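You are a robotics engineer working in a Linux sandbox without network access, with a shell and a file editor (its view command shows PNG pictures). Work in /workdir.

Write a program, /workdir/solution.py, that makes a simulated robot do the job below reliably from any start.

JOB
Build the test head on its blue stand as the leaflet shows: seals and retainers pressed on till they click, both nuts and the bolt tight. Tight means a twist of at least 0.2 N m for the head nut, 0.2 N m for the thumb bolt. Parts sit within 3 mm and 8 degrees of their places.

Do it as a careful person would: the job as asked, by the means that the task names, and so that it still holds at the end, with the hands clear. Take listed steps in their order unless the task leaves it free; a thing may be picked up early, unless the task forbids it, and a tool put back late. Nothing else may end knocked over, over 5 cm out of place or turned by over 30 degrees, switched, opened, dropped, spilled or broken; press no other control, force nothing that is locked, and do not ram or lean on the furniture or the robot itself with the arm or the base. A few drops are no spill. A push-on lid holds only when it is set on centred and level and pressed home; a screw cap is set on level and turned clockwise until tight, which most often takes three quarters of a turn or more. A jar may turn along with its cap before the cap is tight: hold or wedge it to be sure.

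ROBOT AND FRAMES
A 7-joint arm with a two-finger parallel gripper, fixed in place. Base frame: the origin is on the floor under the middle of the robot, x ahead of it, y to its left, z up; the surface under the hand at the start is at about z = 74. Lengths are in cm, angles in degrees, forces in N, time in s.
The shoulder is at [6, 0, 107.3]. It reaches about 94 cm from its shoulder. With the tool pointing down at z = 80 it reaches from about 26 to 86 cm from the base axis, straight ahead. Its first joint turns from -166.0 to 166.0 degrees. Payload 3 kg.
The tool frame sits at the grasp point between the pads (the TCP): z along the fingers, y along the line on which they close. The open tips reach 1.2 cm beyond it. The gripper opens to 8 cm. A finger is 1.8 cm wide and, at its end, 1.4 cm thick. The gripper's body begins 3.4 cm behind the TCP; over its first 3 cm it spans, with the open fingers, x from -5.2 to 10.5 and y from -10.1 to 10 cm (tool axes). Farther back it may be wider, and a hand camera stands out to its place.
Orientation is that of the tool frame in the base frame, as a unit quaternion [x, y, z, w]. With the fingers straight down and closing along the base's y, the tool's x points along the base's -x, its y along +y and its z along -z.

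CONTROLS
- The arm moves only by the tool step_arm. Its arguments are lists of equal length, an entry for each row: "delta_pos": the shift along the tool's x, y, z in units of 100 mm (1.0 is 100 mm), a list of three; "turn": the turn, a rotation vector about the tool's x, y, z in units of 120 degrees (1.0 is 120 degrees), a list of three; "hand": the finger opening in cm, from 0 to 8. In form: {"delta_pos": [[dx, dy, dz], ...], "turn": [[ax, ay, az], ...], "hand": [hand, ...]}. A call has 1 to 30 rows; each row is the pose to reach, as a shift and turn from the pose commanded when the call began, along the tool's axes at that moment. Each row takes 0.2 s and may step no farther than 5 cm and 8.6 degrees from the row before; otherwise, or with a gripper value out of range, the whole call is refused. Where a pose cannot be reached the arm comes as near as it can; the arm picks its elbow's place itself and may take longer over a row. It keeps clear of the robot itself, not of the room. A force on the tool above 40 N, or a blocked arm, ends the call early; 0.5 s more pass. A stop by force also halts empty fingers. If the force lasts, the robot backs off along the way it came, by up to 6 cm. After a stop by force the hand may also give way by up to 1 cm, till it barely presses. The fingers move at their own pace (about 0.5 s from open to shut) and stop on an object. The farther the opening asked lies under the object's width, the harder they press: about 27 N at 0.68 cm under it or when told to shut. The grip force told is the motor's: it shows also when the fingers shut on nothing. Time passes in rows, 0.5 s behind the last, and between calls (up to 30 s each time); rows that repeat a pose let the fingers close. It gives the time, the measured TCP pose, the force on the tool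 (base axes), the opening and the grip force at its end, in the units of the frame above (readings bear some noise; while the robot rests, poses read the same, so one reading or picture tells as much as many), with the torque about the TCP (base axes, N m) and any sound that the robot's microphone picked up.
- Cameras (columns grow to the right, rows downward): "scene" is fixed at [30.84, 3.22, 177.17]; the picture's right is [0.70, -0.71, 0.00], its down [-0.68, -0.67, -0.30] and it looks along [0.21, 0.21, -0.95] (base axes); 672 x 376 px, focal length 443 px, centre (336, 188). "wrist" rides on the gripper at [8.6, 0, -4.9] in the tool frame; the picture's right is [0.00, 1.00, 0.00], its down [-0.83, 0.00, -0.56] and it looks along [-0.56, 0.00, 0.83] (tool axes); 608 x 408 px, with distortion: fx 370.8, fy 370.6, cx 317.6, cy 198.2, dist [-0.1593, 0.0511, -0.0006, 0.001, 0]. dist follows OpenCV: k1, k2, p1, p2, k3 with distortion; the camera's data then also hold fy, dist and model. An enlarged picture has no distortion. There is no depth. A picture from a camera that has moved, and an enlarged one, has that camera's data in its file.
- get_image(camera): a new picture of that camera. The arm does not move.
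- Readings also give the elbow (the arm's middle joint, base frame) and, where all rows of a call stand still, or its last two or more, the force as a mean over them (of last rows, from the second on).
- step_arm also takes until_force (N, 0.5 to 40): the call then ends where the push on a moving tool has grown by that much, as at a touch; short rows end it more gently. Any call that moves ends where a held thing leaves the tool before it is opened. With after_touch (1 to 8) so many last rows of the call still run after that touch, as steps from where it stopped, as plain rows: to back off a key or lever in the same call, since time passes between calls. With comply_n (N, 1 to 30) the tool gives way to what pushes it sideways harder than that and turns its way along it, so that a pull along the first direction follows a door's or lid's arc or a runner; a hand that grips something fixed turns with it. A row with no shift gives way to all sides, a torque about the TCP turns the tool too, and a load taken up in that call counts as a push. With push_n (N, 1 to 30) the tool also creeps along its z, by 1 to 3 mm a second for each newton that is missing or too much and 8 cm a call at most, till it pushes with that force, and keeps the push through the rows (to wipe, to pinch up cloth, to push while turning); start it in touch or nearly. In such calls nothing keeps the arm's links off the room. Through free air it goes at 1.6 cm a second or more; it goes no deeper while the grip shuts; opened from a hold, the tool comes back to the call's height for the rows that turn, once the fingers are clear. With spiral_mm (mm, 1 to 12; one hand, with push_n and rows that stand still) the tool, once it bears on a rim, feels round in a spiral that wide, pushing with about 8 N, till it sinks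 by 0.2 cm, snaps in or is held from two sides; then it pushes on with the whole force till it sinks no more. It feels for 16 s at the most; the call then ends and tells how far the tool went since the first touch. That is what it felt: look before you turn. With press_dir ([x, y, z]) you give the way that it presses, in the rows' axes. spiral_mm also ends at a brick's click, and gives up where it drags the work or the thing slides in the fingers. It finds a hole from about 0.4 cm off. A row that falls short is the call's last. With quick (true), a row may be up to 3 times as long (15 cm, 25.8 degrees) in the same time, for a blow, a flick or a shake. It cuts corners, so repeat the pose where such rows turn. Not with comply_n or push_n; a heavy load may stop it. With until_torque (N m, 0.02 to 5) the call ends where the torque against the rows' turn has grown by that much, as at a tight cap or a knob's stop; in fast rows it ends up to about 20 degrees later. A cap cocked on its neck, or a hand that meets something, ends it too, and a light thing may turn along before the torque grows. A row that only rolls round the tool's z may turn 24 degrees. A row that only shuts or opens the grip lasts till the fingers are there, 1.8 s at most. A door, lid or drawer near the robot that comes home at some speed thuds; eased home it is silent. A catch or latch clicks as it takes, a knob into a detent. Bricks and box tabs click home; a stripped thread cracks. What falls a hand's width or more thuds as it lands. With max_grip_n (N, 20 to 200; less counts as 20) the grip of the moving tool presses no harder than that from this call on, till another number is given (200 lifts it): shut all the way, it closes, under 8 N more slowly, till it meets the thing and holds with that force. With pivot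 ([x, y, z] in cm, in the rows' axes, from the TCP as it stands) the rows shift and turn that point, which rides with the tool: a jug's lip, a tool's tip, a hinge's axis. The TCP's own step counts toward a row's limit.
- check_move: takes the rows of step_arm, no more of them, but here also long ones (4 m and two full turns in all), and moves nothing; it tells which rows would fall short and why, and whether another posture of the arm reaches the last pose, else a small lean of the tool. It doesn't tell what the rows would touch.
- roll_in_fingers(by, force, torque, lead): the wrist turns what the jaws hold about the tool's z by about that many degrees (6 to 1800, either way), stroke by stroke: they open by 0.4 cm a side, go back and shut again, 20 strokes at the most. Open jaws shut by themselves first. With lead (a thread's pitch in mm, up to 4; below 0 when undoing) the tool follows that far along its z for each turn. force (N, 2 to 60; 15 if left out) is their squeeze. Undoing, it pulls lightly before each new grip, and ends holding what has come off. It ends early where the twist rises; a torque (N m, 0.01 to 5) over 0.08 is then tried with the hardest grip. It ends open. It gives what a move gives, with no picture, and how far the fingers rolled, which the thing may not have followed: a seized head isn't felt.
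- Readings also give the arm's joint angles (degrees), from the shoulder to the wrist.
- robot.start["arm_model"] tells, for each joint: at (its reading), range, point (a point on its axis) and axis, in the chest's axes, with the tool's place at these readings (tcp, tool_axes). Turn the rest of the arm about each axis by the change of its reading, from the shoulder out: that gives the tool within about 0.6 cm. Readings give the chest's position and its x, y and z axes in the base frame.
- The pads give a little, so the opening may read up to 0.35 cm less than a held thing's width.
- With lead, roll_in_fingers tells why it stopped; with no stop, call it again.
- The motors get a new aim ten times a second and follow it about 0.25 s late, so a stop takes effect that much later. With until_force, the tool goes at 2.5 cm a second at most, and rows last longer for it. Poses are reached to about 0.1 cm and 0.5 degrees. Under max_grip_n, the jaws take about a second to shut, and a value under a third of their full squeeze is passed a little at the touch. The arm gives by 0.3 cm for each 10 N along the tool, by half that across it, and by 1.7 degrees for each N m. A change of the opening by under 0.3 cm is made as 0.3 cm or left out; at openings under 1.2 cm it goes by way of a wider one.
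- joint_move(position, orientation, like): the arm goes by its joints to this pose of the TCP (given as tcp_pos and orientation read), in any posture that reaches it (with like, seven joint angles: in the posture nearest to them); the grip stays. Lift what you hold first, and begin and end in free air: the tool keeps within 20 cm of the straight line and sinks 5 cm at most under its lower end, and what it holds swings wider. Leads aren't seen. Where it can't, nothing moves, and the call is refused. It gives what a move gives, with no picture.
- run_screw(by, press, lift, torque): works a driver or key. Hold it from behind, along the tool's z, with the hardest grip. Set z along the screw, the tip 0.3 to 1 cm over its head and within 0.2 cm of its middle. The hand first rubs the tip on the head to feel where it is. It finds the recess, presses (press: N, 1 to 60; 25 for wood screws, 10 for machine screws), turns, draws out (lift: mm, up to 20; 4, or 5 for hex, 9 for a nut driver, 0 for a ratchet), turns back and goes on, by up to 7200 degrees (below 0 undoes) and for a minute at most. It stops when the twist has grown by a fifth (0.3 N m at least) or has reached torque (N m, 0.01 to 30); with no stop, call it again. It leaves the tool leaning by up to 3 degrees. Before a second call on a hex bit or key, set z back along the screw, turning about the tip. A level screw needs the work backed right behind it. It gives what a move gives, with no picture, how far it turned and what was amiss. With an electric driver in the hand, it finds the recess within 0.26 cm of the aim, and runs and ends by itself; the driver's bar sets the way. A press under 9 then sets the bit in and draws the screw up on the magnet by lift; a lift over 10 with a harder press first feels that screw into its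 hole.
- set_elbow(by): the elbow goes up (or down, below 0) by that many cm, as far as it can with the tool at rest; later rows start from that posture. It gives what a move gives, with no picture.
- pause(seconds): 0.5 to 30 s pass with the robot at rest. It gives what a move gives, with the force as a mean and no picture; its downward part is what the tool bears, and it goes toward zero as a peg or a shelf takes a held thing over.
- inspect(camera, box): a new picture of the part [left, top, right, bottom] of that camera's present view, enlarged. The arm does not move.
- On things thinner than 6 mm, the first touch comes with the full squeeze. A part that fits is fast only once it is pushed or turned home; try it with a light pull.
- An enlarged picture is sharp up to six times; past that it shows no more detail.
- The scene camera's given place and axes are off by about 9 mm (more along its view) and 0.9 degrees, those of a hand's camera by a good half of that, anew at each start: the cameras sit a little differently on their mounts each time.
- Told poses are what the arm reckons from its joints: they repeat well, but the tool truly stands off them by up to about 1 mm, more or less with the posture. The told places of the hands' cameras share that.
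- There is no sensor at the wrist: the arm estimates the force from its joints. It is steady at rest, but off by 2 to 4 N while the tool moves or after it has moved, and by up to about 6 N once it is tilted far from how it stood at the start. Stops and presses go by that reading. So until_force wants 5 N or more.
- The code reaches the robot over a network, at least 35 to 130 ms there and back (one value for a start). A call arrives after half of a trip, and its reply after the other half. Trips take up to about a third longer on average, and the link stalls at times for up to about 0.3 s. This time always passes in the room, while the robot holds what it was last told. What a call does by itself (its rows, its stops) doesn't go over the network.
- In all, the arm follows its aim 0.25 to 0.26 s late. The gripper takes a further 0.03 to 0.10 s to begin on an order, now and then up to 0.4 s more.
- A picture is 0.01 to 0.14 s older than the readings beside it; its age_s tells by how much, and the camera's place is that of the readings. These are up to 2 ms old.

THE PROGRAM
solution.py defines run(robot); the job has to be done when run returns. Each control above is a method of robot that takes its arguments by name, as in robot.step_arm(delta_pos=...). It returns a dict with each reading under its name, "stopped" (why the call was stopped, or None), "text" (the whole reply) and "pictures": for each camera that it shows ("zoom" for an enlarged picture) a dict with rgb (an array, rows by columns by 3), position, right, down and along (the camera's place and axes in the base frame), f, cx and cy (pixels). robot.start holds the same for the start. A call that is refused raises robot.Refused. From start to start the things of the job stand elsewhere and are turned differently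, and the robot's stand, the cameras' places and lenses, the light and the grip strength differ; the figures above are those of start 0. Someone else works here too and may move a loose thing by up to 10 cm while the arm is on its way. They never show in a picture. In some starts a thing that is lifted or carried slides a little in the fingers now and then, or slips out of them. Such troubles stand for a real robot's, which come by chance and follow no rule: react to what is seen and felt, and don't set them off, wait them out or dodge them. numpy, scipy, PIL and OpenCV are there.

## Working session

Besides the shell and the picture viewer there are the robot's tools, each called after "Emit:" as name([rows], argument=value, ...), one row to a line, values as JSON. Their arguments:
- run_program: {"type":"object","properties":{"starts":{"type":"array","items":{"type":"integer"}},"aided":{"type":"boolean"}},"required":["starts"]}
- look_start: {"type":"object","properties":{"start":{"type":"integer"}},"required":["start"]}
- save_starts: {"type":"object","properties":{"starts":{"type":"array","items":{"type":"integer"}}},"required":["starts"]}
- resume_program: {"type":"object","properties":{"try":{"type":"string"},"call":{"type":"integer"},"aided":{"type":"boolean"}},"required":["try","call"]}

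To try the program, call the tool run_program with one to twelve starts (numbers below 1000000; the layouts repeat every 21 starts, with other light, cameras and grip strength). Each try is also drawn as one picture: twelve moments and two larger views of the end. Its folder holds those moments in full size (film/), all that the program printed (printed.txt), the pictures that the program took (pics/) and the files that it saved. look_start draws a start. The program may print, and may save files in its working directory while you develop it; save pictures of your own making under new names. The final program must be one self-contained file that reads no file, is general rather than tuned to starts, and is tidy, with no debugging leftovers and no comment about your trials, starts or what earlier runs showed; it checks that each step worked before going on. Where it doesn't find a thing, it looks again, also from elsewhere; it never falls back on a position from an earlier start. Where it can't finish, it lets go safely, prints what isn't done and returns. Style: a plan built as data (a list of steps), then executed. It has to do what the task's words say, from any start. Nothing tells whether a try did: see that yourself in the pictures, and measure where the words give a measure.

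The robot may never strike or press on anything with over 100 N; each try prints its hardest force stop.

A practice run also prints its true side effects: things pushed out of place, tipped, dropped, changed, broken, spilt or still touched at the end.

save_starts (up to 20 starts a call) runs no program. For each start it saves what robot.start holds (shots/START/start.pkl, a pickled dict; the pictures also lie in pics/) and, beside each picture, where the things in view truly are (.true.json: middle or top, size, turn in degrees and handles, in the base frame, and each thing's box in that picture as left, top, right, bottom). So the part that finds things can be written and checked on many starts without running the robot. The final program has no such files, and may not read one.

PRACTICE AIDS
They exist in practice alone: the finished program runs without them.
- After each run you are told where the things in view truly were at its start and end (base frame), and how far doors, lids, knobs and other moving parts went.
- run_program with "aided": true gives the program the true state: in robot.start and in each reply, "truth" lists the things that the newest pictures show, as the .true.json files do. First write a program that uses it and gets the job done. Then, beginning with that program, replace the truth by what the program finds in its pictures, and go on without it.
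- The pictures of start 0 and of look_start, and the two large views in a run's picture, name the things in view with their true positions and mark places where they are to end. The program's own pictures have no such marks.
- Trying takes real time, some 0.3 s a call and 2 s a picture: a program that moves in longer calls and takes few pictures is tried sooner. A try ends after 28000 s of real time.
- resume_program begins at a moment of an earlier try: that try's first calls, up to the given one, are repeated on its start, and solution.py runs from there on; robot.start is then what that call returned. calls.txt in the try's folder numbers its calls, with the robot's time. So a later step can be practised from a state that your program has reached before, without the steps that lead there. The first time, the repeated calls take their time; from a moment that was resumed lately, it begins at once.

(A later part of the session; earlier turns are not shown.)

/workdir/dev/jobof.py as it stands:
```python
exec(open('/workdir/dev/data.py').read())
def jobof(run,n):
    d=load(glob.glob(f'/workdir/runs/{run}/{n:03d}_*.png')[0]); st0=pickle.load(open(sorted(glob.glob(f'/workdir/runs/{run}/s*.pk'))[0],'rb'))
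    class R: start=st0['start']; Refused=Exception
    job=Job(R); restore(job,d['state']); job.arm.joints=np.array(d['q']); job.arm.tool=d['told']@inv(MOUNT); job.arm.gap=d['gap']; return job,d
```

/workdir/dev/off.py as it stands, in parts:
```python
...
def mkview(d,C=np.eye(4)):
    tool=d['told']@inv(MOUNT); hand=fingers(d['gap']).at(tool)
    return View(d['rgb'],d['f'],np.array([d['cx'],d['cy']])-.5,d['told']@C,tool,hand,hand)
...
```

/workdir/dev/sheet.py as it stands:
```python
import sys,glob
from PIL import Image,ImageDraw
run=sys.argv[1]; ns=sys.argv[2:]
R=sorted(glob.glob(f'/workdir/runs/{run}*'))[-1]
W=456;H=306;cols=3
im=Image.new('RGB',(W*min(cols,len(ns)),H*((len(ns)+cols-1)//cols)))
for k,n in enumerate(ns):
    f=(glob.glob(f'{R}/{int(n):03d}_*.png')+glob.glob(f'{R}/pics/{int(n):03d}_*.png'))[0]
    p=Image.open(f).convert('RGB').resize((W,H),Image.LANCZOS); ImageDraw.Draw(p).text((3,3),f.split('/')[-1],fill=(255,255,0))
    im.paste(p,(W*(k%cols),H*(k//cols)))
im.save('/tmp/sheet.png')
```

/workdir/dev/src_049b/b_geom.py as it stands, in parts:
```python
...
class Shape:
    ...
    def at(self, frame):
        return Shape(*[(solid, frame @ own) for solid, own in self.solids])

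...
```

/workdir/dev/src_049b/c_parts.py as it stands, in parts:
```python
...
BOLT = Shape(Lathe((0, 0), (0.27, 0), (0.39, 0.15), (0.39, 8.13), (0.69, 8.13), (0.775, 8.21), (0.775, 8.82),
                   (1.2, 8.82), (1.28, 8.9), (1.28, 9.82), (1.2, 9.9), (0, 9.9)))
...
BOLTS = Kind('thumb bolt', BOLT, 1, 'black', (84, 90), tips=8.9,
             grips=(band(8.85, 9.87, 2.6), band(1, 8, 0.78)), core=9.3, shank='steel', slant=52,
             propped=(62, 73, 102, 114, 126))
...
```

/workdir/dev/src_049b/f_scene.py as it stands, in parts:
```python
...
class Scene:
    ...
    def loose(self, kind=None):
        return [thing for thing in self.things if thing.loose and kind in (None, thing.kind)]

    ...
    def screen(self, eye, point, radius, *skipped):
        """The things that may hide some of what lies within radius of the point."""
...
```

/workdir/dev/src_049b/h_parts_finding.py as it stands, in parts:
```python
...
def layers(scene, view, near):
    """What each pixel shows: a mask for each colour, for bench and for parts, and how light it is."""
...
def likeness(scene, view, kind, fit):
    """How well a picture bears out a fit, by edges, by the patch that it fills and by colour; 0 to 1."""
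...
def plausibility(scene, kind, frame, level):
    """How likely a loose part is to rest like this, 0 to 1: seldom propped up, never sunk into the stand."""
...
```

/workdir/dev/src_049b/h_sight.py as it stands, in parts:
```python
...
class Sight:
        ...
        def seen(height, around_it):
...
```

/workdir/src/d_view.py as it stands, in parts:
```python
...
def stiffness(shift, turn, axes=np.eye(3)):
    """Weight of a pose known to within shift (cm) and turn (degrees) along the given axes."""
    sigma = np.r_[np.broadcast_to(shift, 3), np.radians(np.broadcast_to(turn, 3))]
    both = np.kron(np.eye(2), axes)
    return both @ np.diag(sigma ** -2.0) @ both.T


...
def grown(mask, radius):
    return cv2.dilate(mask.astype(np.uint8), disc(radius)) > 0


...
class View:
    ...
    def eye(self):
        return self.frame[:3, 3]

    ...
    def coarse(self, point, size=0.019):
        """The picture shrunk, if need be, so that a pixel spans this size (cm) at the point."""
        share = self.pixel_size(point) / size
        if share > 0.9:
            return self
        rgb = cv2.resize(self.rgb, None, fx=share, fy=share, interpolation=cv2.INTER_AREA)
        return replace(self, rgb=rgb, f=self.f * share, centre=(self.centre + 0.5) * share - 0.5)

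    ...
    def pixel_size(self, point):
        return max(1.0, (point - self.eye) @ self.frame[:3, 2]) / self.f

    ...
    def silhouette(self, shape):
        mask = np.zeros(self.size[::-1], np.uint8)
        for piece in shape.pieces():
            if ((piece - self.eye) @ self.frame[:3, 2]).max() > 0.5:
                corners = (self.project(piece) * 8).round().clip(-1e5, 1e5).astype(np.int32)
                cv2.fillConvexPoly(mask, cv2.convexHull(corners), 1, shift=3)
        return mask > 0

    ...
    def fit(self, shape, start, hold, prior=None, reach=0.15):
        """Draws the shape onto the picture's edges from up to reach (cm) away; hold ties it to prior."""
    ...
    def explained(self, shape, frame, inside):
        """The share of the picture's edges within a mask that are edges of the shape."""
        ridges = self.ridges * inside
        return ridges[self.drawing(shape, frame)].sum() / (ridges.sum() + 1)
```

Emit:
run_program(starts=[126,137,138,139,140,141,142,143,144,145,146,147], aided=true)

```text
start 126: the program ran to its end; ended at 1488 s after 658 calls; force stops 0; side effects: none; picture: runs/051_start126/film.png
truly, at the start (base frame, cm): bright intake valve middle [48.2, 47.0, 78.5], turned -76.0 degrees; black exhaust valve middle [38.1, 31.9, 78.5], turned 86.0 degrees; cylinder head middle [29.8, 47.8, 76.4], turned -42.0 degrees; spring seat middle [59.3, 6.5, 75.8], turned -49.0 degrees; valve spring middle [67.7, 1.2, 76.4], turned 168.0 degrees; lash cap middle [81.8, 24.6, 74.5], turned 159.0 degrees; spring seat middle [63.9, 10.4, 75.8], turned -49.0 degrees; valve spring middle [83.4, 1.3, 76.4], turned 88.0 degrees; lash cap middle [64.8, 15.3, 75.3], turned 152.0 degrees; rocker carrier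 middle [54.4, 40.0, 77.7], turned -9.0 degrees; stem seal middle [57.1, -0.4, 74.5], turned 52.0 degrees; spring retainer middle [80.6, -4.2, 75.0], turned 41.0 degrees; head nut middle [42.3, 40.3, 74.7], turned 104.0 degrees; stem seal middle [57.6, -4.5, 74.5], turned -71.0 degrees; spring retainer middle [84.6, 28.5, 74.5], turned 60.0 degrees; head nut middle [45.9, 59.9, 74.7], turned 150.0 degrees
truly, at the end (base frame, cm): cylinder head middle [51.6, 30.3, 80.0], turned -45.0 degrees; spring seat middle [52.4, 28.2, 81.5], turned -35.0 degrees; valve spring middle [49.4, 31.2, 83.2], turned -177.0 degrees; lash cap middle [52.5, 28.2, 86.2], turned 175.0 degrees; spring seat middle [49.4, 31.2, 81.5], turned -44.0 degrees; valve spring middle [52.4, 28.2, 83.2], turned 141.0 degrees; lash cap middle [49.5, 31.2, 86.2], turned 175.0 degrees; rocker carrier middle [52.4, 31.2, 84.9], turned -45.0 degrees; spring retainer middle [49.5, 31.2, 85.0], turned -174.0 degrees; head nut middle [47.0, 35.1, 80.3], turned 75.0 degrees; spring retainer middle [52.5, 28.2, 85.0], turned -18.0 degrees; head nut middle [56.3, 25.7, 80.3], turned 43.0 degrees; thumb bolt middle [52.8, 31.5, 85.4], turned -30.0 degrees; leaflet middle [71.8, 59.1, 87.3], turned -50.0 degrees; kitting board middle [71.2, 4.9, 76.9], turned -49.0 degrees
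done

start 137: the program ran to its end; ended at 1321 s after 564 calls; force stops 0; side effects: none; picture: runs/051_start137/film.png
truly, at the start (base frame, cm): bright intake valve middle [36.9, 34.2, 78.5], turned -131.0 degrees; black exhaust valve middle [41.4, 51.8, 78.5], turned -157.0 degrees; cylinder head middle [27.2, 44.5, 76.4], turned 162.0 degrees; spring seat middle [55.6, 18.8, 75.8], turned -45.0 degrees; valve spring middle [74.1, 34.6, 75.6], turned 177.0 degrees; lash cap middle [52.7, 25.5, 74.5], turned -101.0 degrees; spring seat middle [59.9, 23.0, 75.8], turned -45.0 degrees; valve spring middle [68.2, 8.1, 76.4], turned -62.0 degrees; lash cap middle [46.3, 23.1, 74.5], turned -103.0 degrees; rocker carrier middle [64.6, 40.2, 77.7], turned -160.0 degrees; stem seal middle [63.6, 16.7, 75.3], turned 64.0 degrees; spring retainer middle [47.9, 30.1, 74.5], turned 97.0 degrees; head nut middle [44.2, 64.0, 74.7], turned 151.0 degrees; stem seal middle [42.4, 23.9, 74.5], turned 141.0 degrees; spring retainer middle [69.1, -5.8, 74.5], turned -47.0 degrees; head nut middle [21.4, 68.6, 74.7], turned 99.0 degrees
truly, at the end (base frame, cm): cylinder head middle [48.1, 40.9, 80.0], turned -45.0 degrees; spring seat middle [48.9, 38.8, 81.5], turned -50.0 degrees; valve spring middle [49.0, 38.8, 83.2], turned 156.0 degrees; lash cap middle [49.0, 38.8, 86.2], turned -96.0 degrees; spring seat middle [46.0, 41.7, 81.5], turned -51.0 degrees; valve spring middle [46.0, 41.8, 83.2], turned 1.0 degrees; lash cap middle [46.0, 41.9, 86.2], turned -88.0 degrees; rocker carrier middle [48.9, 41.8, 84.9], turned -45.0 degrees; spring retainer middle [48.9, 38.8, 85.0], turned 133.0 degrees; head nut middle [52.8, 36.3, 80.3],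 turned 46.0 degrees; spring retainer middle [46.0, 41.8, 85.0], turned 5.0 degrees; head nut middle [43.4, 45.7, 80.3], turned -11.0 degrees; thumb bolt middle [49.3, 42.1, 85.4], turned -159.0 degrees; leaflet middle [70.8, 64.2, 87.3], turned -38.0 degrees; kitting board middle [67.6, 18.0, 76.9], turned -45.0 degrees
done

start 138: the program ran to its end; ended at 1847 s after 827 calls; force stops 0; side effects: none; picture: runs/051_start138/film.png
truly, at the start (base frame, cm): bright intake valve middle [48.6, 55.5, 78.5], turned 84.0 degrees; black exhaust valve middle [24.0, 40.7, 78.5], turned -70.0 degrees; cylinder head middle [24.0, 82.6, 76.4], turned -116.0 degrees; spring seat middle [48.8, 26.2, 75.8], turned -45.0 degrees; valve spring middle [47.9, 15.5, 75.6], turned 166.0 degrees; lash cap middle [61.2, 30.5, 75.3], turned -87.0 degrees; spring seat middle [53.0, 30.4, 75.8], turned -45.0 degrees; valve spring middle [34.0, 39.6, 75.6], turned -94.0 degrees; lash cap middle [53.0, 51.3, 74.5], turned -24.0 degrees; rocker carrier middle [81.3, 19.3, 77.7], turned 118.0 degrees; stem seal middle [56.1, 46.3, 74.5], turned 1.0 degrees; spring retainer middle [67.5, 2.3, 74.5], turned -8.0 degrees; head nut middle [24.7, 65.6, 74.7], turned -70.0 degrees; stem seal middle [76.7, 29.4, 74.5], turned 110.0 degrees; spring retainer middle [59.6, 25.4, 75.3], turned 142.0 degrees; head nut middle [39.5, 69.2, 74.7], turned -98.0 degrees
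truly, at the end (base frame, cm): cylinder head middle [41.1, 48.0, 80.0], turned -45.0 degrees; spring seat middle [41.9, 45.9, 81.5], turned 0.0 degrees; valve spring middle [42.0, 45.9, 83.2], turned 20.0 degrees; lash cap middle [39.0, 48.9, 86.2], turned -56.0 degrees; spring seat middle [38.9, 48.8, 81.5], turned 2.0 degrees; valve spring middle [39.0, 48.9, 83.2], turned -70.0 degrees; lash cap middle [41.9, 45.9, 86.2], turned -39.0 degrees; rocker carrier middle [41.9, 48.8, 84.9], turned -45.0 degrees; spring retainer middle [38.9, 48.9, 85.0], turned 46.0 degrees; head nut middle [36.3, 52.8, 80.3], turned -34.0 degrees; spring retainer middle [41.9, 45.9, 85.0], turned -154.0 degrees; head nut middle [45.7, 43.4, 80.3], turned -51.0 degrees; thumb bolt middle [42.3, 49.2, 85.4], turned 138.0 degrees; leaflet middle [58.4, 75.1, 87.3], turned -38.0 degrees; kitting board middle [60.8, 25.5, 76.9], turned -45.0 degrees
put intake valve: it slipped in the fingers
put intake valve: it slipped in the fingers
put intake valve spring: it slipped in the fingers
put exhaust valve spring: it slipped in the fingers
done

start 139: the program ran to its end; ended at 1483 s after 647 calls; force stops 0; side effects: none; picture: runs/051_start139/film.png
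truly, at the start (base frame, cm): bright intake valve middle [47.8, 28.0, 78.5], turned 137.0 degrees; black exhaust valve middle [33.8, 32.8, 78.5], turned -98.0 degrees; cylinder head middle [15.8, 58.6, 76.4], turned -93.0 degrees; spring seat middle [48.8, 19.1, 75.8], turned -45.0 degrees; valve spring middle [38.9, 22.1, 75.6], turned -156.0 degrees; lash cap middle [30.7, 59.0, 74.5], turned 20.0 degrees; spring seat middle [53.0, 23.3, 75.8], turned -45.0 degrees; valve spring middle [80.2, 26.3, 75.6], turned 176.0 degrees; lash cap middle [68.2, 0.8, 74.5], turned 22.0 degrees; rocker carrier middle [80.3, 13.2, 77.7], turned -160.0 degrees; stem seal middle [67.8, 4.4, 74.5], turned 147.0 degrees; spring retainer middle [50.6, 32.7, 74.5], turned 172.0 degrees; head nut middle [43.5, 55.4, 74.7], turned -170.0 degrees; stem seal middle [45.8, 10.2, 74.5], turned 78.0 degrees; spring retainer middle [61.2, 20.9, 75.3], turned -70.0 degrees; head nut middle [15.5, 75.4, 74.7], turned 156.0 degrees
truly, at the end (base frame, cm): cylinder head middle [41.0, 41.0, 80.0], turned -45.0 degrees; spring seat middle [38.9, 41.9, 81.5], turned 9.0 degrees; valve spring middle [41.9, 38.9, 83.2], turned -27.0 degrees; lash cap middle [38.9, 41.9, 86.2], turned 3.0 degrees; spring seat middle [41.8, 38.8, 81.5], turned 7.0 degrees; valve spring middle [38.9, 41.9, 83.2], turned -135.0 degrees; lash cap middle [41.8, 38.9, 86.2], turned 111.0 degrees; rocker carrier middle [41.8, 41.8, 84.9], turned -45.0 degrees; spring retainer middle [41.8, 38.9, 85.0], turned -113.0 degrees; head nut middle [36.3, 45.7, 80.3], turned -108.0 degrees; spring retainer middle [38.9, 41.9, 85.0], turned -36.0 degrees; head nut middle [45.7, 36.4, 80.3], turned 25.0 degrees; thumb bolt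 middle [42.2, 42.2, 85.4], turned 168.0 degrees; leaflet middle [68.5, 61.2, 87.3], turned -43.0 degrees; kitting board middle [60.8, 18.4, 76.9], turned -45.0 degrees
put intake valve spring: it slipped in the fingers
done

start 140: the program ran to its end; ended at 1500 s after 677 calls; force stops 0; side effects: none; picture: runs/051_start140/film.png
truly, at the start (base frame, cm): bright intake valve middle [27.2, 83.1, 78.5], turned -90.0 degrees; black exhaust valve middle [12.5, 71.3, 78.5], turned 84.0 degrees; cylinder head middle [15.9, 58.3, 76.4], turned -142.0 degrees; spring seat middle [36.3, 30.5, 75.8], turned -38.0 degrees; valve spring middle [59.9, 34.5, 76.4], turned -86.0 degrees; lash cap middle [23.3, 68.5, 74.5], turned -35.0 degrees; spring seat middle [40.0, 35.2, 75.8], turned -38.0 degrees; valve spring middle [41.8, 57.2, 75.6], turned -74.0 degrees; lash cap middle [23.8, 52.8, 74.5], turned 46.0 degrees; rocker carrier middle [70.0, 46.7, 77.7], turned 69.0 degrees; stem seal middle [45.9, 38.4, 75.3], turned 40.0 degrees; spring retainer middle [49.1, 33.5, 75.3], turned -57.0 degrees; head nut middle [33.8, 65.4, 74.7], turned -90.0 degrees; stem seal middle [30.6, 48.0, 74.5], turned -53.0 degrees; spring retainer middle [70.9, 26.1, 74.5], turned -36.0 degrees; head nut middle [4.1, 62.2, 74.7], turned 122.0 degrees
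truly, at the end (base frame, cm): cylinder head middle [33.9, 55.1, 80.0], turned -45.0 degrees; spring seat middle [34.8, 53.0, 81.5], turned -14.0 degrees; valve spring middle [34.8, 53.1, 83.2], turned -60.0 degrees; lash cap middle [31.9, 56.0, 86.2], turned -47.0 degrees; spring seat middle [31.9, 56.0, 81.5], turned -14.0 degrees; valve spring middle [31.8, 56.0, 83.2], turned -48.0 degrees; lash cap middle [34.8, 53.0, 86.2], turned 62.0 degrees; rocker carrier middle [34.8, 56.0, 84.9], turned -45.0 degrees; spring retainer middle [31.9, 56.0, 85.0], turned -32.0 degrees; head nut middle [29.3, 59.8, 80.3], turned -28.0 degrees; spring retainer middle [34.8, 53.0, 85.0], turned 28.0 degrees; head nut middle [38.6, 50.5, 80.3], turned 148.0 degrees; thumb bolt middle [35.1, 56.3, 85.4], turned -24.0 degrees; leaflet middle [52.8, 69.6, 87.3], turned -46.0 degrees; kitting board middle [48.3, 31.2, 76.9], turned -38.0 degrees
put intake valve: it slipped in the fingers
done

start 141: the program ran to its end; ended at 1494 s after 653 calls; force stops 0; side effects: none; picture: runs/051_start141/film.png
truly, at the start (base frame, cm): bright intake valve middle [37.9, 58.6, 78.5], turned 0.0 degrees; black exhaust valve middle [30.4, 53.8, 78.5], turned 111.0 degrees; cylinder head middle [31.2, 31.0, 76.4], turned 114.0 degrees; spring seat middle [55.6, 11.1, 75.8], turned -47.0 degrees; valve spring middle [60.2, 28.3, 75.6], turned -47.0 degrees; lash cap middle [57.9, 40.7, 74.5], turned -132.0 degrees; spring seat middle [60.0, 15.2, 75.8], turned -47.0 degrees; valve spring middle [71.8, 28.0, 75.6], turned -142.0 degrees; lash cap middle [76.3, -2.2, 74.5], turned -103.0 degrees; rocker carrier middle [66.5, 2.8, 78.5], turned -66.0 degrees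; stem seal middle [57.9, 25.1, 74.5], turned -149.0 degrees; spring retainer middle [79.7, 14.6, 75.0], turned 156.0 degrees; head nut middle [44.1, 47.4, 74.7], turned 110.0 degrees; stem seal middle [52.4, 3.5, 74.5], turned -163.0 degrees; spring retainer middle [74.8, 10.3, 75.3], turned 138.0 degrees; head nut middle [25.4, 66.5, 74.7], turned -24.0 degrees
truly, at the end (base frame, cm): cylinder head middle [48.1, 34.0, 80.0], turned -45.0 degrees; spring seat middle [48.9, 31.8, 81.5], turned -38.0 degrees; valve spring middle [46.0, 34.9, 83.2], turned 2.0 degrees; lash cap middle [46.0, 34.8, 86.2], turned -165.0 degrees; spring seat middle [45.9, 34.8, 81.5], turned -23.0 degrees; valve spring middle [48.9, 31.9, 83.2], turned -166.0 degrees; lash cap middle [49.0, 31.9, 86.2], turned -67.0 degrees; rocker carrier middle [48.9, 34.8, 84.9], turned -45.0 degrees; spring retainer middle [48.9, 31.9, 85.0], turned -167.0 degrees; head nut middle [43.4, 38.6, 80.3], turned 165.0 degrees; spring retainer middle [46.0, 34.8, 85.0], turned 173.0 degrees; head nut middle [52.7, 29.3, 80.3], turned -139.0 degrees; thumb bolt middle [49.3, 35.2, 85.4], turned 163.0 degrees; leaflet middle [72.2, 50.6, 87.3], turned -37.0 degrees; kitting board middle [67.6, 10.0, 76.9], turned -47.0 degrees
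put cylinder head: it slipped in the fingers
done

start 142: the program ran to its end; ended at 1519 s after 665 calls; force stops 0; side effects: none; picture: runs/051_start142/film.png
truly, at the start (base frame, cm): bright intake valve middle [39.7, 50.5, 78.5], turned 57.0 degrees; black exhaust valve middle [55.2, 47.9, 78.5], turned -106.0 degrees; cylinder head middle [25.2, 71.8, 76.4], turned 1.0 degrees; spring seat middle [55.9, 19.1, 75.8], turned -45.0 degrees; valve spring middle [56.6, 31.9, 75.6], turned 142.0 degrees; spring seat middle [60.1, 23.3, 75.8], turned -45.0 degrees; valve spring middle [87.8, 12.7, 75.6], turned -63.0 degrees; lash cap middle [64.4, 52.3, 74.5], turned -161.0 degrees; rocker carrier middle [75.7, 32.0, 75.7], turned 136.0 degrees; spring retainer middle [69.2, 24.3, 75.3], turned -176.0 degrees; head nut middle [49.9, 65.9, 74.7], turned -22.0 degrees; stem seal middle [77.5, 38.3, 74.5], turned 115.0 degrees; spring retainer middle [59.6, 9.6, 74.9], turned 24.0 degrees; head nut middle [51.5, 56.8, 74.7], turned -142.0 degrees; thumb bolt middle [52.5, 15.7, 75.2], turned -7.0 degrees; kitting board middle [67.9, 18.4, 76.9], turned -45.0 degrees
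truly, at the end (base frame, cm): cylinder head middle [48.1, 41.1, 80.0], turned -45.0 degrees; spring seat middle [48.9, 39.0, 81.5], turned -57.0 degrees; valve spring middle [46.0, 42.0, 83.2], turned 159.0 degrees; lash cap middle [46.0, 41.9, 86.2], turned 23.0 degrees; spring seat middle [46.1, 41.9, 81.5], turned 9.0 degrees; valve spring middle [49.0, 39.0, 83.2], turned -131.0 degrees; lash cap middle [49.0, 38.9, 86.2], turned -156.0 degrees; rocker carrier middle [48.9, 41.9, 84.9], turned -45.0 degrees; spring retainer middle [46.0, 41.9, 85.0], turned -133.0 degrees; head nut middle [52.7, 36.4, 80.3], turned -128.0 degrees; spring retainer middle [49.0, 38.9, 85.0], turned 112.0 degrees; head nut middle [43.4, 45.7, 80.3], turned -77.0 degrees; thumb bolt middle [49.3, 42.3, 85.4], turned 168.0 degrees; leaflet middle [66.4, 69.9, 87.3], turned -44.0 degrees; kitting board middle [67.9, 18.4, 76.9], turned -45.0 degrees
put cylinder head: it slipped in the fingers
while recovering: it slipped in the fingers
done

start 143: the program ran to its end; ended at 1661 s after 714 calls; force stops 0; side effects: none; picture: runs/051_start143/film.png
truly, at the start (base frame, cm): bright intake valve middle [45.3, 29.4, 78.5], turned -136.0 degrees; black exhaust valve middle [42.4, 68.0, 78.5], turned 14.0 degrees; cylinder head middle [35.5, 43.9, 76.4], turned 59.0 degrees; spring seat middle [59.4, 15.6, 75.8], turned -45.0 degrees; valve spring middle [53.1, 23.2, 75.6], turned 12.0 degrees; spring seat middle [63.6, 19.8, 75.8], turned -45.0 degrees; valve spring middle [63.9, 36.6, 75.6], turned -126.0 degrees; lash cap middle [89.9, 19.7, 74.5], turned 48.0 degrees; rocker carrier middle [65.5, 7.4, 78.5], turned 155.0 degrees; stem seal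 middle [46.4, 19.1, 74.5], turned 150.0 degrees; spring retainer middle [74.9, -6.2, 74.5], turned 137.0 degrees; head nut middle [25.1, 48.9, 74.7], turned 113.0 degrees; stem seal middle [60.1, 43.8, 74.5], turned -137.0 degrees; spring retainer middle [52.5, 12.1, 74.5], turned -1.0 degrees; head nut middle [47.3, 51.7, 74.7], turned -67.0 degrees; thumb bolt middle [89.0, 29.4, 74.9], turned 39.0 degrees
truly, at the end (base frame, cm): cylinder head middle [51.6, 37.4, 80.0], turned -45.0 degrees; spring seat middle [52.4, 35.3, 81.5], turned 4.0 degrees; valve spring middle [52.4, 35.4, 83.2], turned -40.0 degrees; lash cap middle [52.5, 35.4, 86.2], turned -155.0 degrees; spring seat middle [49.6, 38.3, 81.5], turned -1.0 degrees; valve spring middle [49.6, 38.3, 83.2], turned -141.0 degrees; lash cap middle [49.6, 38.4, 86.2], turned 149.0 degrees; rocker carrier middle [52.4, 38.3, 84.9], turned -46.0 degrees; spring retainer middle [52.5, 35.3, 85.0], turned 142.0 degrees; head nut middle [47.0, 42.1, 80.3], turned 147.0 degrees; spring retainer middle [49.5, 38.3, 85.0], turned 33.0 degrees; head nut middle [56.3, 32.8, 80.3], turned -162.0 degrees; thumb bolt middle [52.9, 38.6, 85.4], turned -166.0 degrees; leaflet middle [72.3, 59.4, 87.3], turned -43.0 degrees; kitting board middle [71.4, 14.9, 76.9], turned -45.0 degrees
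put exhaust spring seat: it slipped in the fingers
put exhaust valve spring: it slipped in the fingers
while recovering: it slipped in the fingers
put intake lash cap: it slipped in the fingers
done

start 144: the program ran to its end; ended at 1537 s after 648 calls; force stops 1, the hardest at 40 N; side effects: none; picture: runs/051_start144/film.png
truly, at the start (base frame, cm): bright intake valve middle [54.9, 50.8, 78.5], turned 9.0 degrees; black exhaust valve middle [27.7, 51.2, 78.5], turned -72.0 degrees; cylinder head middle [9.1, 82.3, 76.4], turned 24.0 degrees; spring seat middle [48.8, 26.2, 75.8], turned -45.0 degrees; valve spring middle [58.2, 24.8, 76.4], turned 172.0 degrees; spring seat middle [53.0, 30.4, 75.8], turned -45.0 degrees; valve spring middle [48.8, 37.5, 75.6], turned -134.0 degrees; lash cap middle [65.6, 43.1, 74.5], turned 55.0 degrees; rocker carrier middle [77.4, 9.6, 77.7], turned -167.0 degrees; stem seal middle [75.4, 33.3, 74.5], turned -162.0 degrees; spring retainer middle [68.1, 30.1, 75.3], turned 48.0 degrees; head nut middle [21.8, 70.2, 74.7], turned 85.0 degrees; stem seal middle [45.1, 19.5, 74.5], turned -92.0 degrees; spring retainer middle [62.1, 22.2, 75.3], turned 34.0 degrees; head nut middle [17.5, 58.6, 74.7], turned 46.0 degrees; thumb bolt middle [66.2, 4.3, 74.9], turned -82.0 degrees
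truly, at the end (base frame, cm): cylinder head middle [41.0, 48.1, 80.0], turned -45.0 degrees; spring seat middle [41.9, 45.9, 81.5], turned 2.0 degrees; valve spring middle [39.0, 48.9, 83.2], turned -131.0 degrees; lash cap middle [38.9, 49.0, 86.2], turned -124.0 degrees; spring seat middle [39.0, 48.9, 81.5], turned 1.0 degrees; valve spring middle [41.9, 46.0, 83.2], turned -110.0 degrees; lash cap middle [41.9, 45.9, 86.2], turned 78.0 degrees; rocker carrier middle [41.8, 48.9, 84.9], turned -45.0 degrees; spring retainer middle [38.9, 48.9, 85.0], turned 103.0 degrees; head nut middle [45.7, 43.4, 80.3], turned 117.0 degrees; spring retainer middle [41.9, 46.0, 85.0], turned 99.0 degrees; head nut middle [36.3, 52.8, 80.3], turned 81.0 degrees; thumb bolt middle [42.2, 49.3, 85.4], turned -157.0 degrees; leaflet middle [55.4, 78.0, 87.3], turned -59.0 degrees; kitting board middle [60.8, 25.4, 76.9], turned -45.0 degrees
put cylinder head: the fingers met something on their way to the cylinder head
put exhaust nut: it slipped in the fingers
put exhaust spring seat: it slipped in the fingers
done

start 145: the program ran to its end; ended at 1598 s after 686 calls; force stops 0; side effects: none; picture: runs/051_start145/film.png
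truly, at the start (base frame, cm): bright intake valve middle [64.8, 46.7, 78.5], turned 79.0 degrees; black exhaust valve middle [39.4, 70.7, 78.5], turned -37.0 degrees; cylinder head middle [40.5, 55.9, 76.4], turned -44.0 degrees; spring seat middle [59.4, 15.6, 75.8], turned -45.0 degrees; valve spring middle [62.1, 4.2, 75.2], turned -46.0 degrees; lash cap middle [65.4, 31.6, 74.5], turned -42.0 degrees; spring seat middle [63.6, 19.8, 75.8], turned -45.0 degrees; valve spring middle [48.4, 29.4, 75.6], turned 38.0 degrees; lash cap middle [44.6, 18.0, 74.5], turned -84.0 degrees; rocker carrier middle [87.0, -0.4, 77.7], turned -153.0 degrees; stem seal middle [65.9, 14.3, 75.3], turned -179.0 degrees; spring retainer middle [85.5, 32.3, 74.5], turned 3.0 degrees; head nut middle [57.2, 43.4, 74.7], turned 132.0 degrees; stem seal middle [89.8, 23.8, 74.5], turned -42.0 degrees; spring retainer middle [65.2, -3.7, 74.5], turned 141.0 degrees; head nut middle [36.9, 39.5, 74.7], turned 6.0 degrees
truly, at the end (base frame, cm): cylinder head middle [51.6, 37.5, 80.0], turned -45.0 degrees; spring seat middle [52.4, 35.4, 81.5], turned -41.0 degrees; valve spring middle [52.4, 35.5, 83.2], turned 27.0 degrees; lash cap middle [52.5, 35.4, 86.2], turned -36.0 degrees; spring seat middle [49.5, 38.3, 81.5], turned -33.0 degrees; valve spring middle [49.5, 38.4, 83.2], turned 71.0 degrees; lash cap middle [49.5, 38.4, 86.2], turned -69.0 degrees; rocker carrier middle [52.4, 38.3, 84.9], turned -45.0 degrees; spring retainer middle [52.5, 35.4, 85.0], turned 99.0 degrees; head nut middle [47.0, 42.1, 80.3], turned 37.0 degrees; spring retainer middle [49.5, 38.4, 85.0], turned -174.0 degrees; head nut middle [56.3, 32.8, 80.3], turned -88.0 degrees; thumb bolt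 middle [52.8, 38.7, 85.4], turned 164.0 degrees; leaflet middle [71.6, 64.8, 87.3], turned -54.0 degrees; kitting board middle [71.4, 14.9, 76.9], turned -45.0 degrees
done

start 146: the program ran to its end; ended at 1427 s after 623 calls; force stops 0; side effects: none; picture: runs/051_start146/film.png
truly, at the start (base frame, cm): bright intake valve middle [60.4, 34.7, 78.5], turned -86.0 degrees; black exhaust valve middle [52.1, 53.4, 78.5], turned -152.0 degrees; cylinder head middle [33.4, 32.7, 76.4], turned -73.0 degrees; spring seat middle [63.6, 18.1, 75.8], turned -65.0 degrees; valve spring middle [67.8, 37.5, 75.6], turned -89.0 degrees; lash cap middle [64.1, 11.6, 75.3], turned 104.0 degrees; spring seat middle [69.1, 20.7, 75.8], turned -65.0 degrees; valve spring middle [54.2, 38.2, 75.6], turned -128.0 degrees; lash cap middle [41.8, 25.8, 74.5], turned 77.0 degrees; rocker carrier middle [64.6, -7.5, 77.7], turned -82.0 degrees; stem seal middle [80.5, -15.3, 74.5], turned -90.0 degrees; spring retainer middle [77.1, 24.0, 75.3], turned 132.0 degrees; head nut middle [46.1, 47.0, 74.7], turned 20.0 degrees; stem seal middle [92.4, 4.7, 74.5], turned -17.0 degrees; spring retainer middle [86.8, 12.1, 75.3], turned 84.0 degrees; head nut middle [42.9, 39.9, 74.7], turned 50.0 degrees
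truly, at the end (base frame, cm): cylinder head middle [51.7, 30.4, 80.0], turned -45.0 degrees; spring seat middle [49.5, 31.2, 81.5], turned -70.0 degrees; valve spring middle [52.5, 28.3, 83.2], turned -115.0 degrees; lash cap middle [52.6, 28.3, 86.2], turned 128.0 degrees; spring seat middle [52.5, 28.3, 81.5], turned -70.0 degrees; valve spring middle [49.6, 31.3, 83.2], turned -151.0 degrees; lash cap middle [49.6, 31.3, 86.2], turned 82.0 degrees; rocker carrier middle [52.5, 31.2, 84.9], turned -45.0 degrees; spring retainer middle [52.5, 28.3, 85.0], turned 123.0 degrees; head nut middle [46.9, 35.1, 80.3], turned -79.0 degrees; spring retainer middle [49.5, 31.3, 85.0], turned 159.0 degrees; head nut middle [56.3, 25.7, 80.3], turned 3.0 degrees; thumb bolt middle [52.9, 31.6, 85.4], turned 170.0 degrees; leaflet middle [67.4, 60.3, 87.3], turned -43.0 degrees; kitting board middle [74.7, 13.3, 76.9], turned -65.0 degrees
secure: the thumb bolt is not where it was seen
secure: the thumb bolt is not where it was seen
put intake spring retainer: the fingers did not close on the spring retainer as meant
done

start 147: the program ran to its end; ended at 1620 s after 672 calls; force stops 0; side effects: none; picture: runs/051_start147/film.png
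truly, at the start (base frame, cm): bright intake valve middle [48.2, 47.0, 78.5], turned -76.0 degrees; black exhaust valve middle [38.1, 31.9, 78.5], turned 86.0 degrees; cylinder head middle [29.7, 47.8, 76.4], turned -42.0 degrees; spring seat middle [59.3, 6.5, 75.8], turned -49.0 degrees; valve spring middle [67.7, 1.2, 76.4], turned 168.0 degrees; lash cap middle [81.8, 24.6, 74.5], turned 159.0 degrees; spring seat middle [63.9, 10.4, 75.8], turned -49.0 degrees; valve spring middle [83.4, 1.3, 76.4], turned 88.0 degrees; lash cap middle [64.8, 15.3, 75.3], turned 152.0 degrees; rocker carrier middle [54.4, 40.0, 77.7], turned -9.0 degrees; stem seal middle [57.1, -0.4, 74.5], turned 52.0 degrees; spring retainer middle [80.6, -4.2, 75.0], turned 41.0 degrees; head nut middle [42.3, 40.3, 74.7], turned 104.0 degrees; stem seal middle [57.6, -4.4, 74.5], turned -71.0 degrees; spring retainer middle [84.6, 28.5, 74.5], turned 60.0 degrees; head nut middle [45.9, 59.9, 74.7], turned 150.0 degrees
truly, at the end (base frame, cm): cylinder head middle [51.7, 30.5, 80.0], turned -45.0 degrees; spring seat middle [49.5, 31.3, 81.5], turned 26.0 degrees; valve spring middle [49.6, 31.3, 83.2], turned -178.0 degrees; lash cap middle [52.5, 28.4, 86.2], turned 174.0 degrees; spring seat middle [52.6, 28.3, 81.5], turned -45.0 degrees; valve spring middle [52.6, 28.3, 83.2], turned 149.0 degrees; lash cap middle [49.5, 31.3, 86.2], turned 166.0 degrees; rocker carrier middle [52.5, 31.3, 84.9], turned -45.0 degrees; spring retainer middle [52.5, 28.3, 85.0], turned 149.0 degrees; head nut middle [46.9, 35.1, 80.3], turned 75.0 degrees; spring retainer middle [49.5, 31.3, 85.0], turned 12.0 degrees; head nut middle [56.3, 25.7, 80.3], turned 52.0 degrees; thumb bolt middle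 [52.9, 31.7, 85.4], turned -33.0 degrees; leaflet middle [71.7, 59.2, 87.3], turned -50.0 degrees; kitting board middle [71.2, 4.9, 76.9], turned -49.0 degrees
put rocker carrier: it slipped in the fingers
done
```

```bash
cd /workdir; grep -B9 -A8 "fingers met" runs/051_start144/log.txt | cut -c1-200; echo ....; grep -B2 -A1 "passed its limit" runs/051_start144/log.txt | cut -c1-200; echo ======; awk '/===== secure 0/,/===== put intake valve 0/' runs/051_start146/log.txt | cut -c1-170 | head -70; echo ======; grep -B12 -A8 "did not close" runs/051_start146/log.txt | cut -c1-200
```

```text
[100 172 058] down [ 0.01  0.04 -0.01] [-3.7 -0.8  0.2]
[103 175 059]    drift 0.73 [ 0.03  0.04 -0.02]
[103 175 059]    on axis exhaust valve 0.82 0.52 [ 0.03 -0.01 -0.2 ] lean 1.4 | err [ 0.12  0.11 -0.23] t0
[104 176 059] SAVED s04 call 104
[104 176 059] ===== put cylinder head 0
[107 181 061] measure cylinder head 0.58 [-0.02  0.01 -0.01] lean 0 | err [ 0.05 -0.01  0.01] t0
[109 186 062] measure cylinder head 0.61 [ 0.02  0.03 -0.03] lean 0 | err [ 0.06  0.01 -0.02] t0
[111 190 062]    >> step_arm {'stopped': 'row 6: FORCE'} []
[111 190 062] at grasp [-0.24 -0.11  0.57] [-1.9  0.9  2.5] tilt 30 -30
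[111 190 062] TROUBLE the fingers met something on their way to the cylinder head
[115 199 063]    drift 0.65 [ 0.05  0.01 -0.05]
[115 199 063]    on axis intake valve 0.71 0.59 [ 0.01 -0.04  0.15] lean 0.6 | err [ 0.04 -0.07  0.1 ] t0
[117 200 064]    drift 0.59 [ 0.04  0.02 -0.04]
[117 200 064]    on axis exhaust valve 0.79 0.48 [ 0.02 -0.02 -0.18] lean 1.0 | err [ 0.09  0.06 -0.22] t0
[117 200 064] ===== put cylinder head 1
[121 208 066] measure cylinder head 0.12 [ 4.29 -0.9   0.03] lean 0 | err [-2.85 -0.89  0.01] t0
[121 208 066] missed cylinder head [ 9.16 82.31 76.38]
[122 208 067]    tell [15.78 83.8 ] head 0.53/0
....
[598 1332 195]    swung [-0.19 -0.38  0.21] | err [-0.08  0.07 -0.08] t1
[600 1334 196]    drift 0.62 [-0.02  0.06  0.03]
[602 1342 196]    >> step_arm {'stopped': 'row 30: the force on the tool passed its limit at 40 N (the readings are from after the stop)'} []
[602 1342 196] down [-0.03 -0.03  0.71] [-2.7 -1.5 -2.5]
======
[59 109 040] ===== secure 0
[62 113 041]    board 0.70 0.81 [ 0.18  0.06 -0.23]
[63 113 042] measure thumb bolt 0.22 [ 0.26  0.03 -0.12] lean 79 
[63 113 042] missed thumb bolt [71.11 -2.74 75.37]
[65 113 044]    tell [70.26  0.93] retainer 0.31/91 cap 0.30/180 valve 0.20/96 valve 0.31/104 bolt 0.28/79 seat 0.19/116
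[65 113 044] TROUBLE the thumb bolt is not where it was seen
[67 121 044] ===== secure 1
[69 123 045]    board 0.72 0.82 [ 0.18  0.06 -0.26]
[70 123 046] measure thumb bolt 0.19 [ 0.06  0.05 -0.09] lean 79 
[70 123 046] missed thumb bolt [71.35 -2.74 75.3 ]
[72 123 048]    tell [70.24  0.95] retainer 0.35/87 cap 0.30/180 valve 0.24/96 valve 0.29/95 bolt 0.33/80 seat 0.17/116
[72 123 048] TROUBLE the thumb bolt is not where it was seen
[74 131 048] ===== secure 2
[76 132 049]    board 0.69 0.83 [ 0.18  0.09 -0.26]
[77 132 050] measure thumb bolt 0.26 [ 0.04  0.06 -0.03] lean 79 
[79 132 052]    tell [69.67  1.21] retainer 0.39/87 cap 0.30/180 valve 0.16/96 valve 0.22/0 seat 0.18/86
[79 132 052] secure 78.59508973460065 [0.  0.  0.  0.  0.  0.  0.8 0.8 0.8 0.8 0.8 0.8]
[81 143 053] measure thumb bolt 0.31 [ 0.02 -0.12 -0.04] lean 79 
[83 149 053] at grasp [-0.05  0.11  0.  ] [-0.5  0.6 -0.4] tilt 6 -18
[84 150 053] gripped thumb bolt 2.51 [-0.4  0.6 -0.3]
[90 165 053] set down thumb bolt [48.97 12.96 75.26] lean 91 [0.5 0.7 0.4]
[94 170 053] SAVED s02 call 94
[94 170 053] ===== put intake valve 0
======
[411 981 131]    drift 0.65 [ 0.04 -0.    0.  ]
[413 988 131] down [0.  0.  0.1] [-2.3  0.2  5.3]
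[417 995 132]    drift 0.63 [0.01 0.02 0.02]
[417 995 132]    on axis valve spring 0.78 0.78 [-0.07 -0.04  0.05] lean 2.6 | err [ 0.09 -0.06  0.02] t0
[418 996 132] SAVED s18 call 418
[418 996 132] ===== put intake spring retainer 0
[420 998 133]    board 0.48 0.78 [ 0.01  0.06 -0.24]
[421 998 134] measure spring retainer 0.81 [-0.02  0.06 -0.  ] lean 0 | err [ 0.14 -0.07  0.02] t0
[423 1001 135] measure spring retainer 0.76 [-0.   -0.03 -0.02] lean 0 | err [ 0.13 -0.1  -0.  ] t0
[425 1004 135] at grasp [-0.   -0.04 -0.02] [-0.3  0.7  0.6] tilt 0 None
[426 1005 135] gripped spring retainer 0.0 [0.  0.9 0.7]
[426 1005 135] missed spring retainer [77.23 23.9  75.3 ]
[427 1006 135] TROUBLE the fingers did not close on the spring retainer as meant
[429 1010 135] ===== put intake spring retainer 1
[432 1012 137] measure spring retainer 0.75 [ 0.02  0.   -0.01] lean 0 | err [ 0.09 -0.02  0.01] t0
[434 1020 138] hidden spring retainer
[436 1027 138] at grasp [-0.02 -0.04 -0.11] [-1.4  0.6  3.7] tilt 12 -12
[437 1028 138] gripped spring retainer 2.32 [-0.8  1.2  0.1]
[443 1042 138] set down spring retainer [42.03 48.97 74.49] lean 0 [-1.1  1.4  0.5]
[449 1051 140] measure spring retainer 0.83 [ 0.12 -0.01  0.01] lean 0 | err [ 0.14 -0.04  0.01] t0
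[451 1054 141] measure spring retainer 0.77 [ 0.02 -0.   -0.01] lean 0 | err [ 0.16 -0.04  0.  ] t0
```

```bash
cd /workdir && python3 dev/sheet.py 051_start146 41 42 46 50 53 137 && echo ok
```

```text
ok
```

View /tmp/sheet.png

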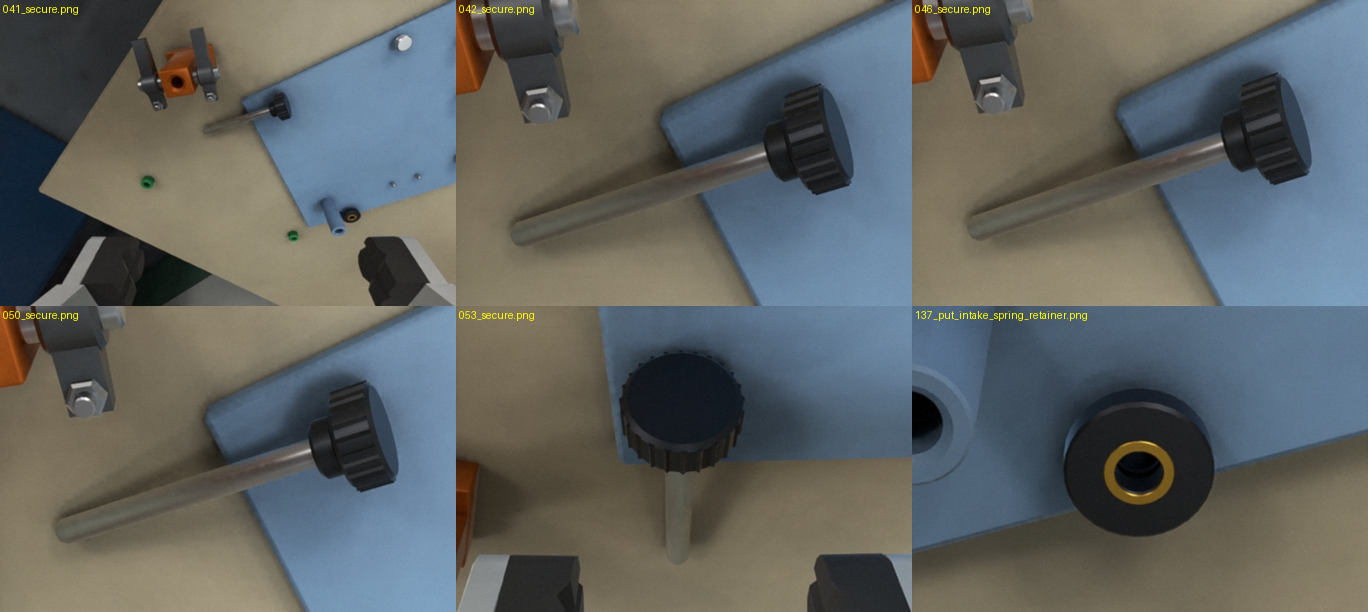

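```bash
cd /workdir && cat > /tmp/p4.py <<'EOF'
exec(open('/workdir/dev/jobof.py').read())
for n in (42,46,50,53):
    job,d=jobof('051_start146',n); sc=job.scene; b=sc.loose(BOLTS)[0]
    v=mkview(d,job.sight.eye.correction) if mkview.__code__.co_argcount>1 else mkview(d)
    v=v.coarse(b.middle); v.screen=v.hand+sc.screen(v.eye,b.middle,6,b)
    f=v.fit(BOLT,b.pose,stiffness(1,12),reach=0.2); seen=layers(sc,v,b.middle); size=v.pixel_size(b.middle)
    whole=v.silhouette(BOLT.at(f.pose)); beside=grown(whole,0.45/size)&~whole
    print(n,'edges %.2f'%f.score,'explained %.2f'%v.explained(BOLT,f.pose,grown(whole,0.1/size)),'alone %.2f'%(1-seen['part'][beside].sum()/(beside.sum()+0.3*whole.sum())),'fill %.2f'%seen['part'][whole].mean(),'like %.2f'%likeness(sc,v,BOLTS,f),'plaus %.2f'%plausibility(sc,BOLTS,f.pose,False), 'light',np.median(seen['light'][whole]))
EOF
grep -n "def mkview" -A6 dev/off.py; OMP_NUM_THREADS=1 python3 /tmp/p4.py; grep -h "measure thumb bolt" runs/04[579]*/log.txt runs/051*/log.txt | awk '{print $7}' | sort -n | head -30 | tr '\n' ' '
```

```text
88:def mkview(d,C=np.eye(4)):
89-    tool=d['told']@inv(MOUNT); hand=fingers(d['gap']).at(tool)
90-    return View(d['rgb'],d['f'],np.array([d['cx'],d['cy']])-.5,d['told']@C,tool,hand,hand)
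91-NAMES={'bright_intake_valve':INTAKE,'black_exhaust_valve':EXHAUST,'cylinder_head':HEADS,'head_nut':NUTS,'spring_seat':SEATS,'stem_seal':SEALS,'valve_spring':SPRINGS,'spring_retainer':RETAINERS,'lash_cap':CAPS,'rocker_carrier':CARRIERS,'thumb_bolt':BOLTS}
92-def crop(v,shape,T,size=300,skin=None):
93-    c=v.project(apply(T,shape.skin())); lo=np.maximum(0,c.min(0)-15).astype(int); hi=np.minimum(v.size,c.max(0)+15).astype(int)
94-    if (hi<=lo).any(): return np.zeros((10,10,3),np.uint8)
42 edges 0.56 explained 0.40 alone 0.99 fill 0.54 like 0.20 plaus 1.00 light -0.28271627
46 edges 0.61 explained 0.43 alone 0.99 fill 0.54 like 0.19 plaus 1.00 light -0.26349258
50 edges 0.61 explained 0.43 alone 0.99 fill 0.55 like 0.23 plaus 1.00 light -0.26741695
53 edges 0.56 explained 0.33 alone 0.99 fill 0.37 like 0.32 plaus 1.00 light -0.60659385
0.19 0.21 0.22 0.26 0.29 0.30 0.31 0.32 0.32 0.34 0.35 0.35 0.36 0.36 0.37 0.37 0.38 0.38 0.38 0.39 0.39 0.39 0.39 0.39 0.40 0.40 0.40 0.40 0.40 0.40 
```

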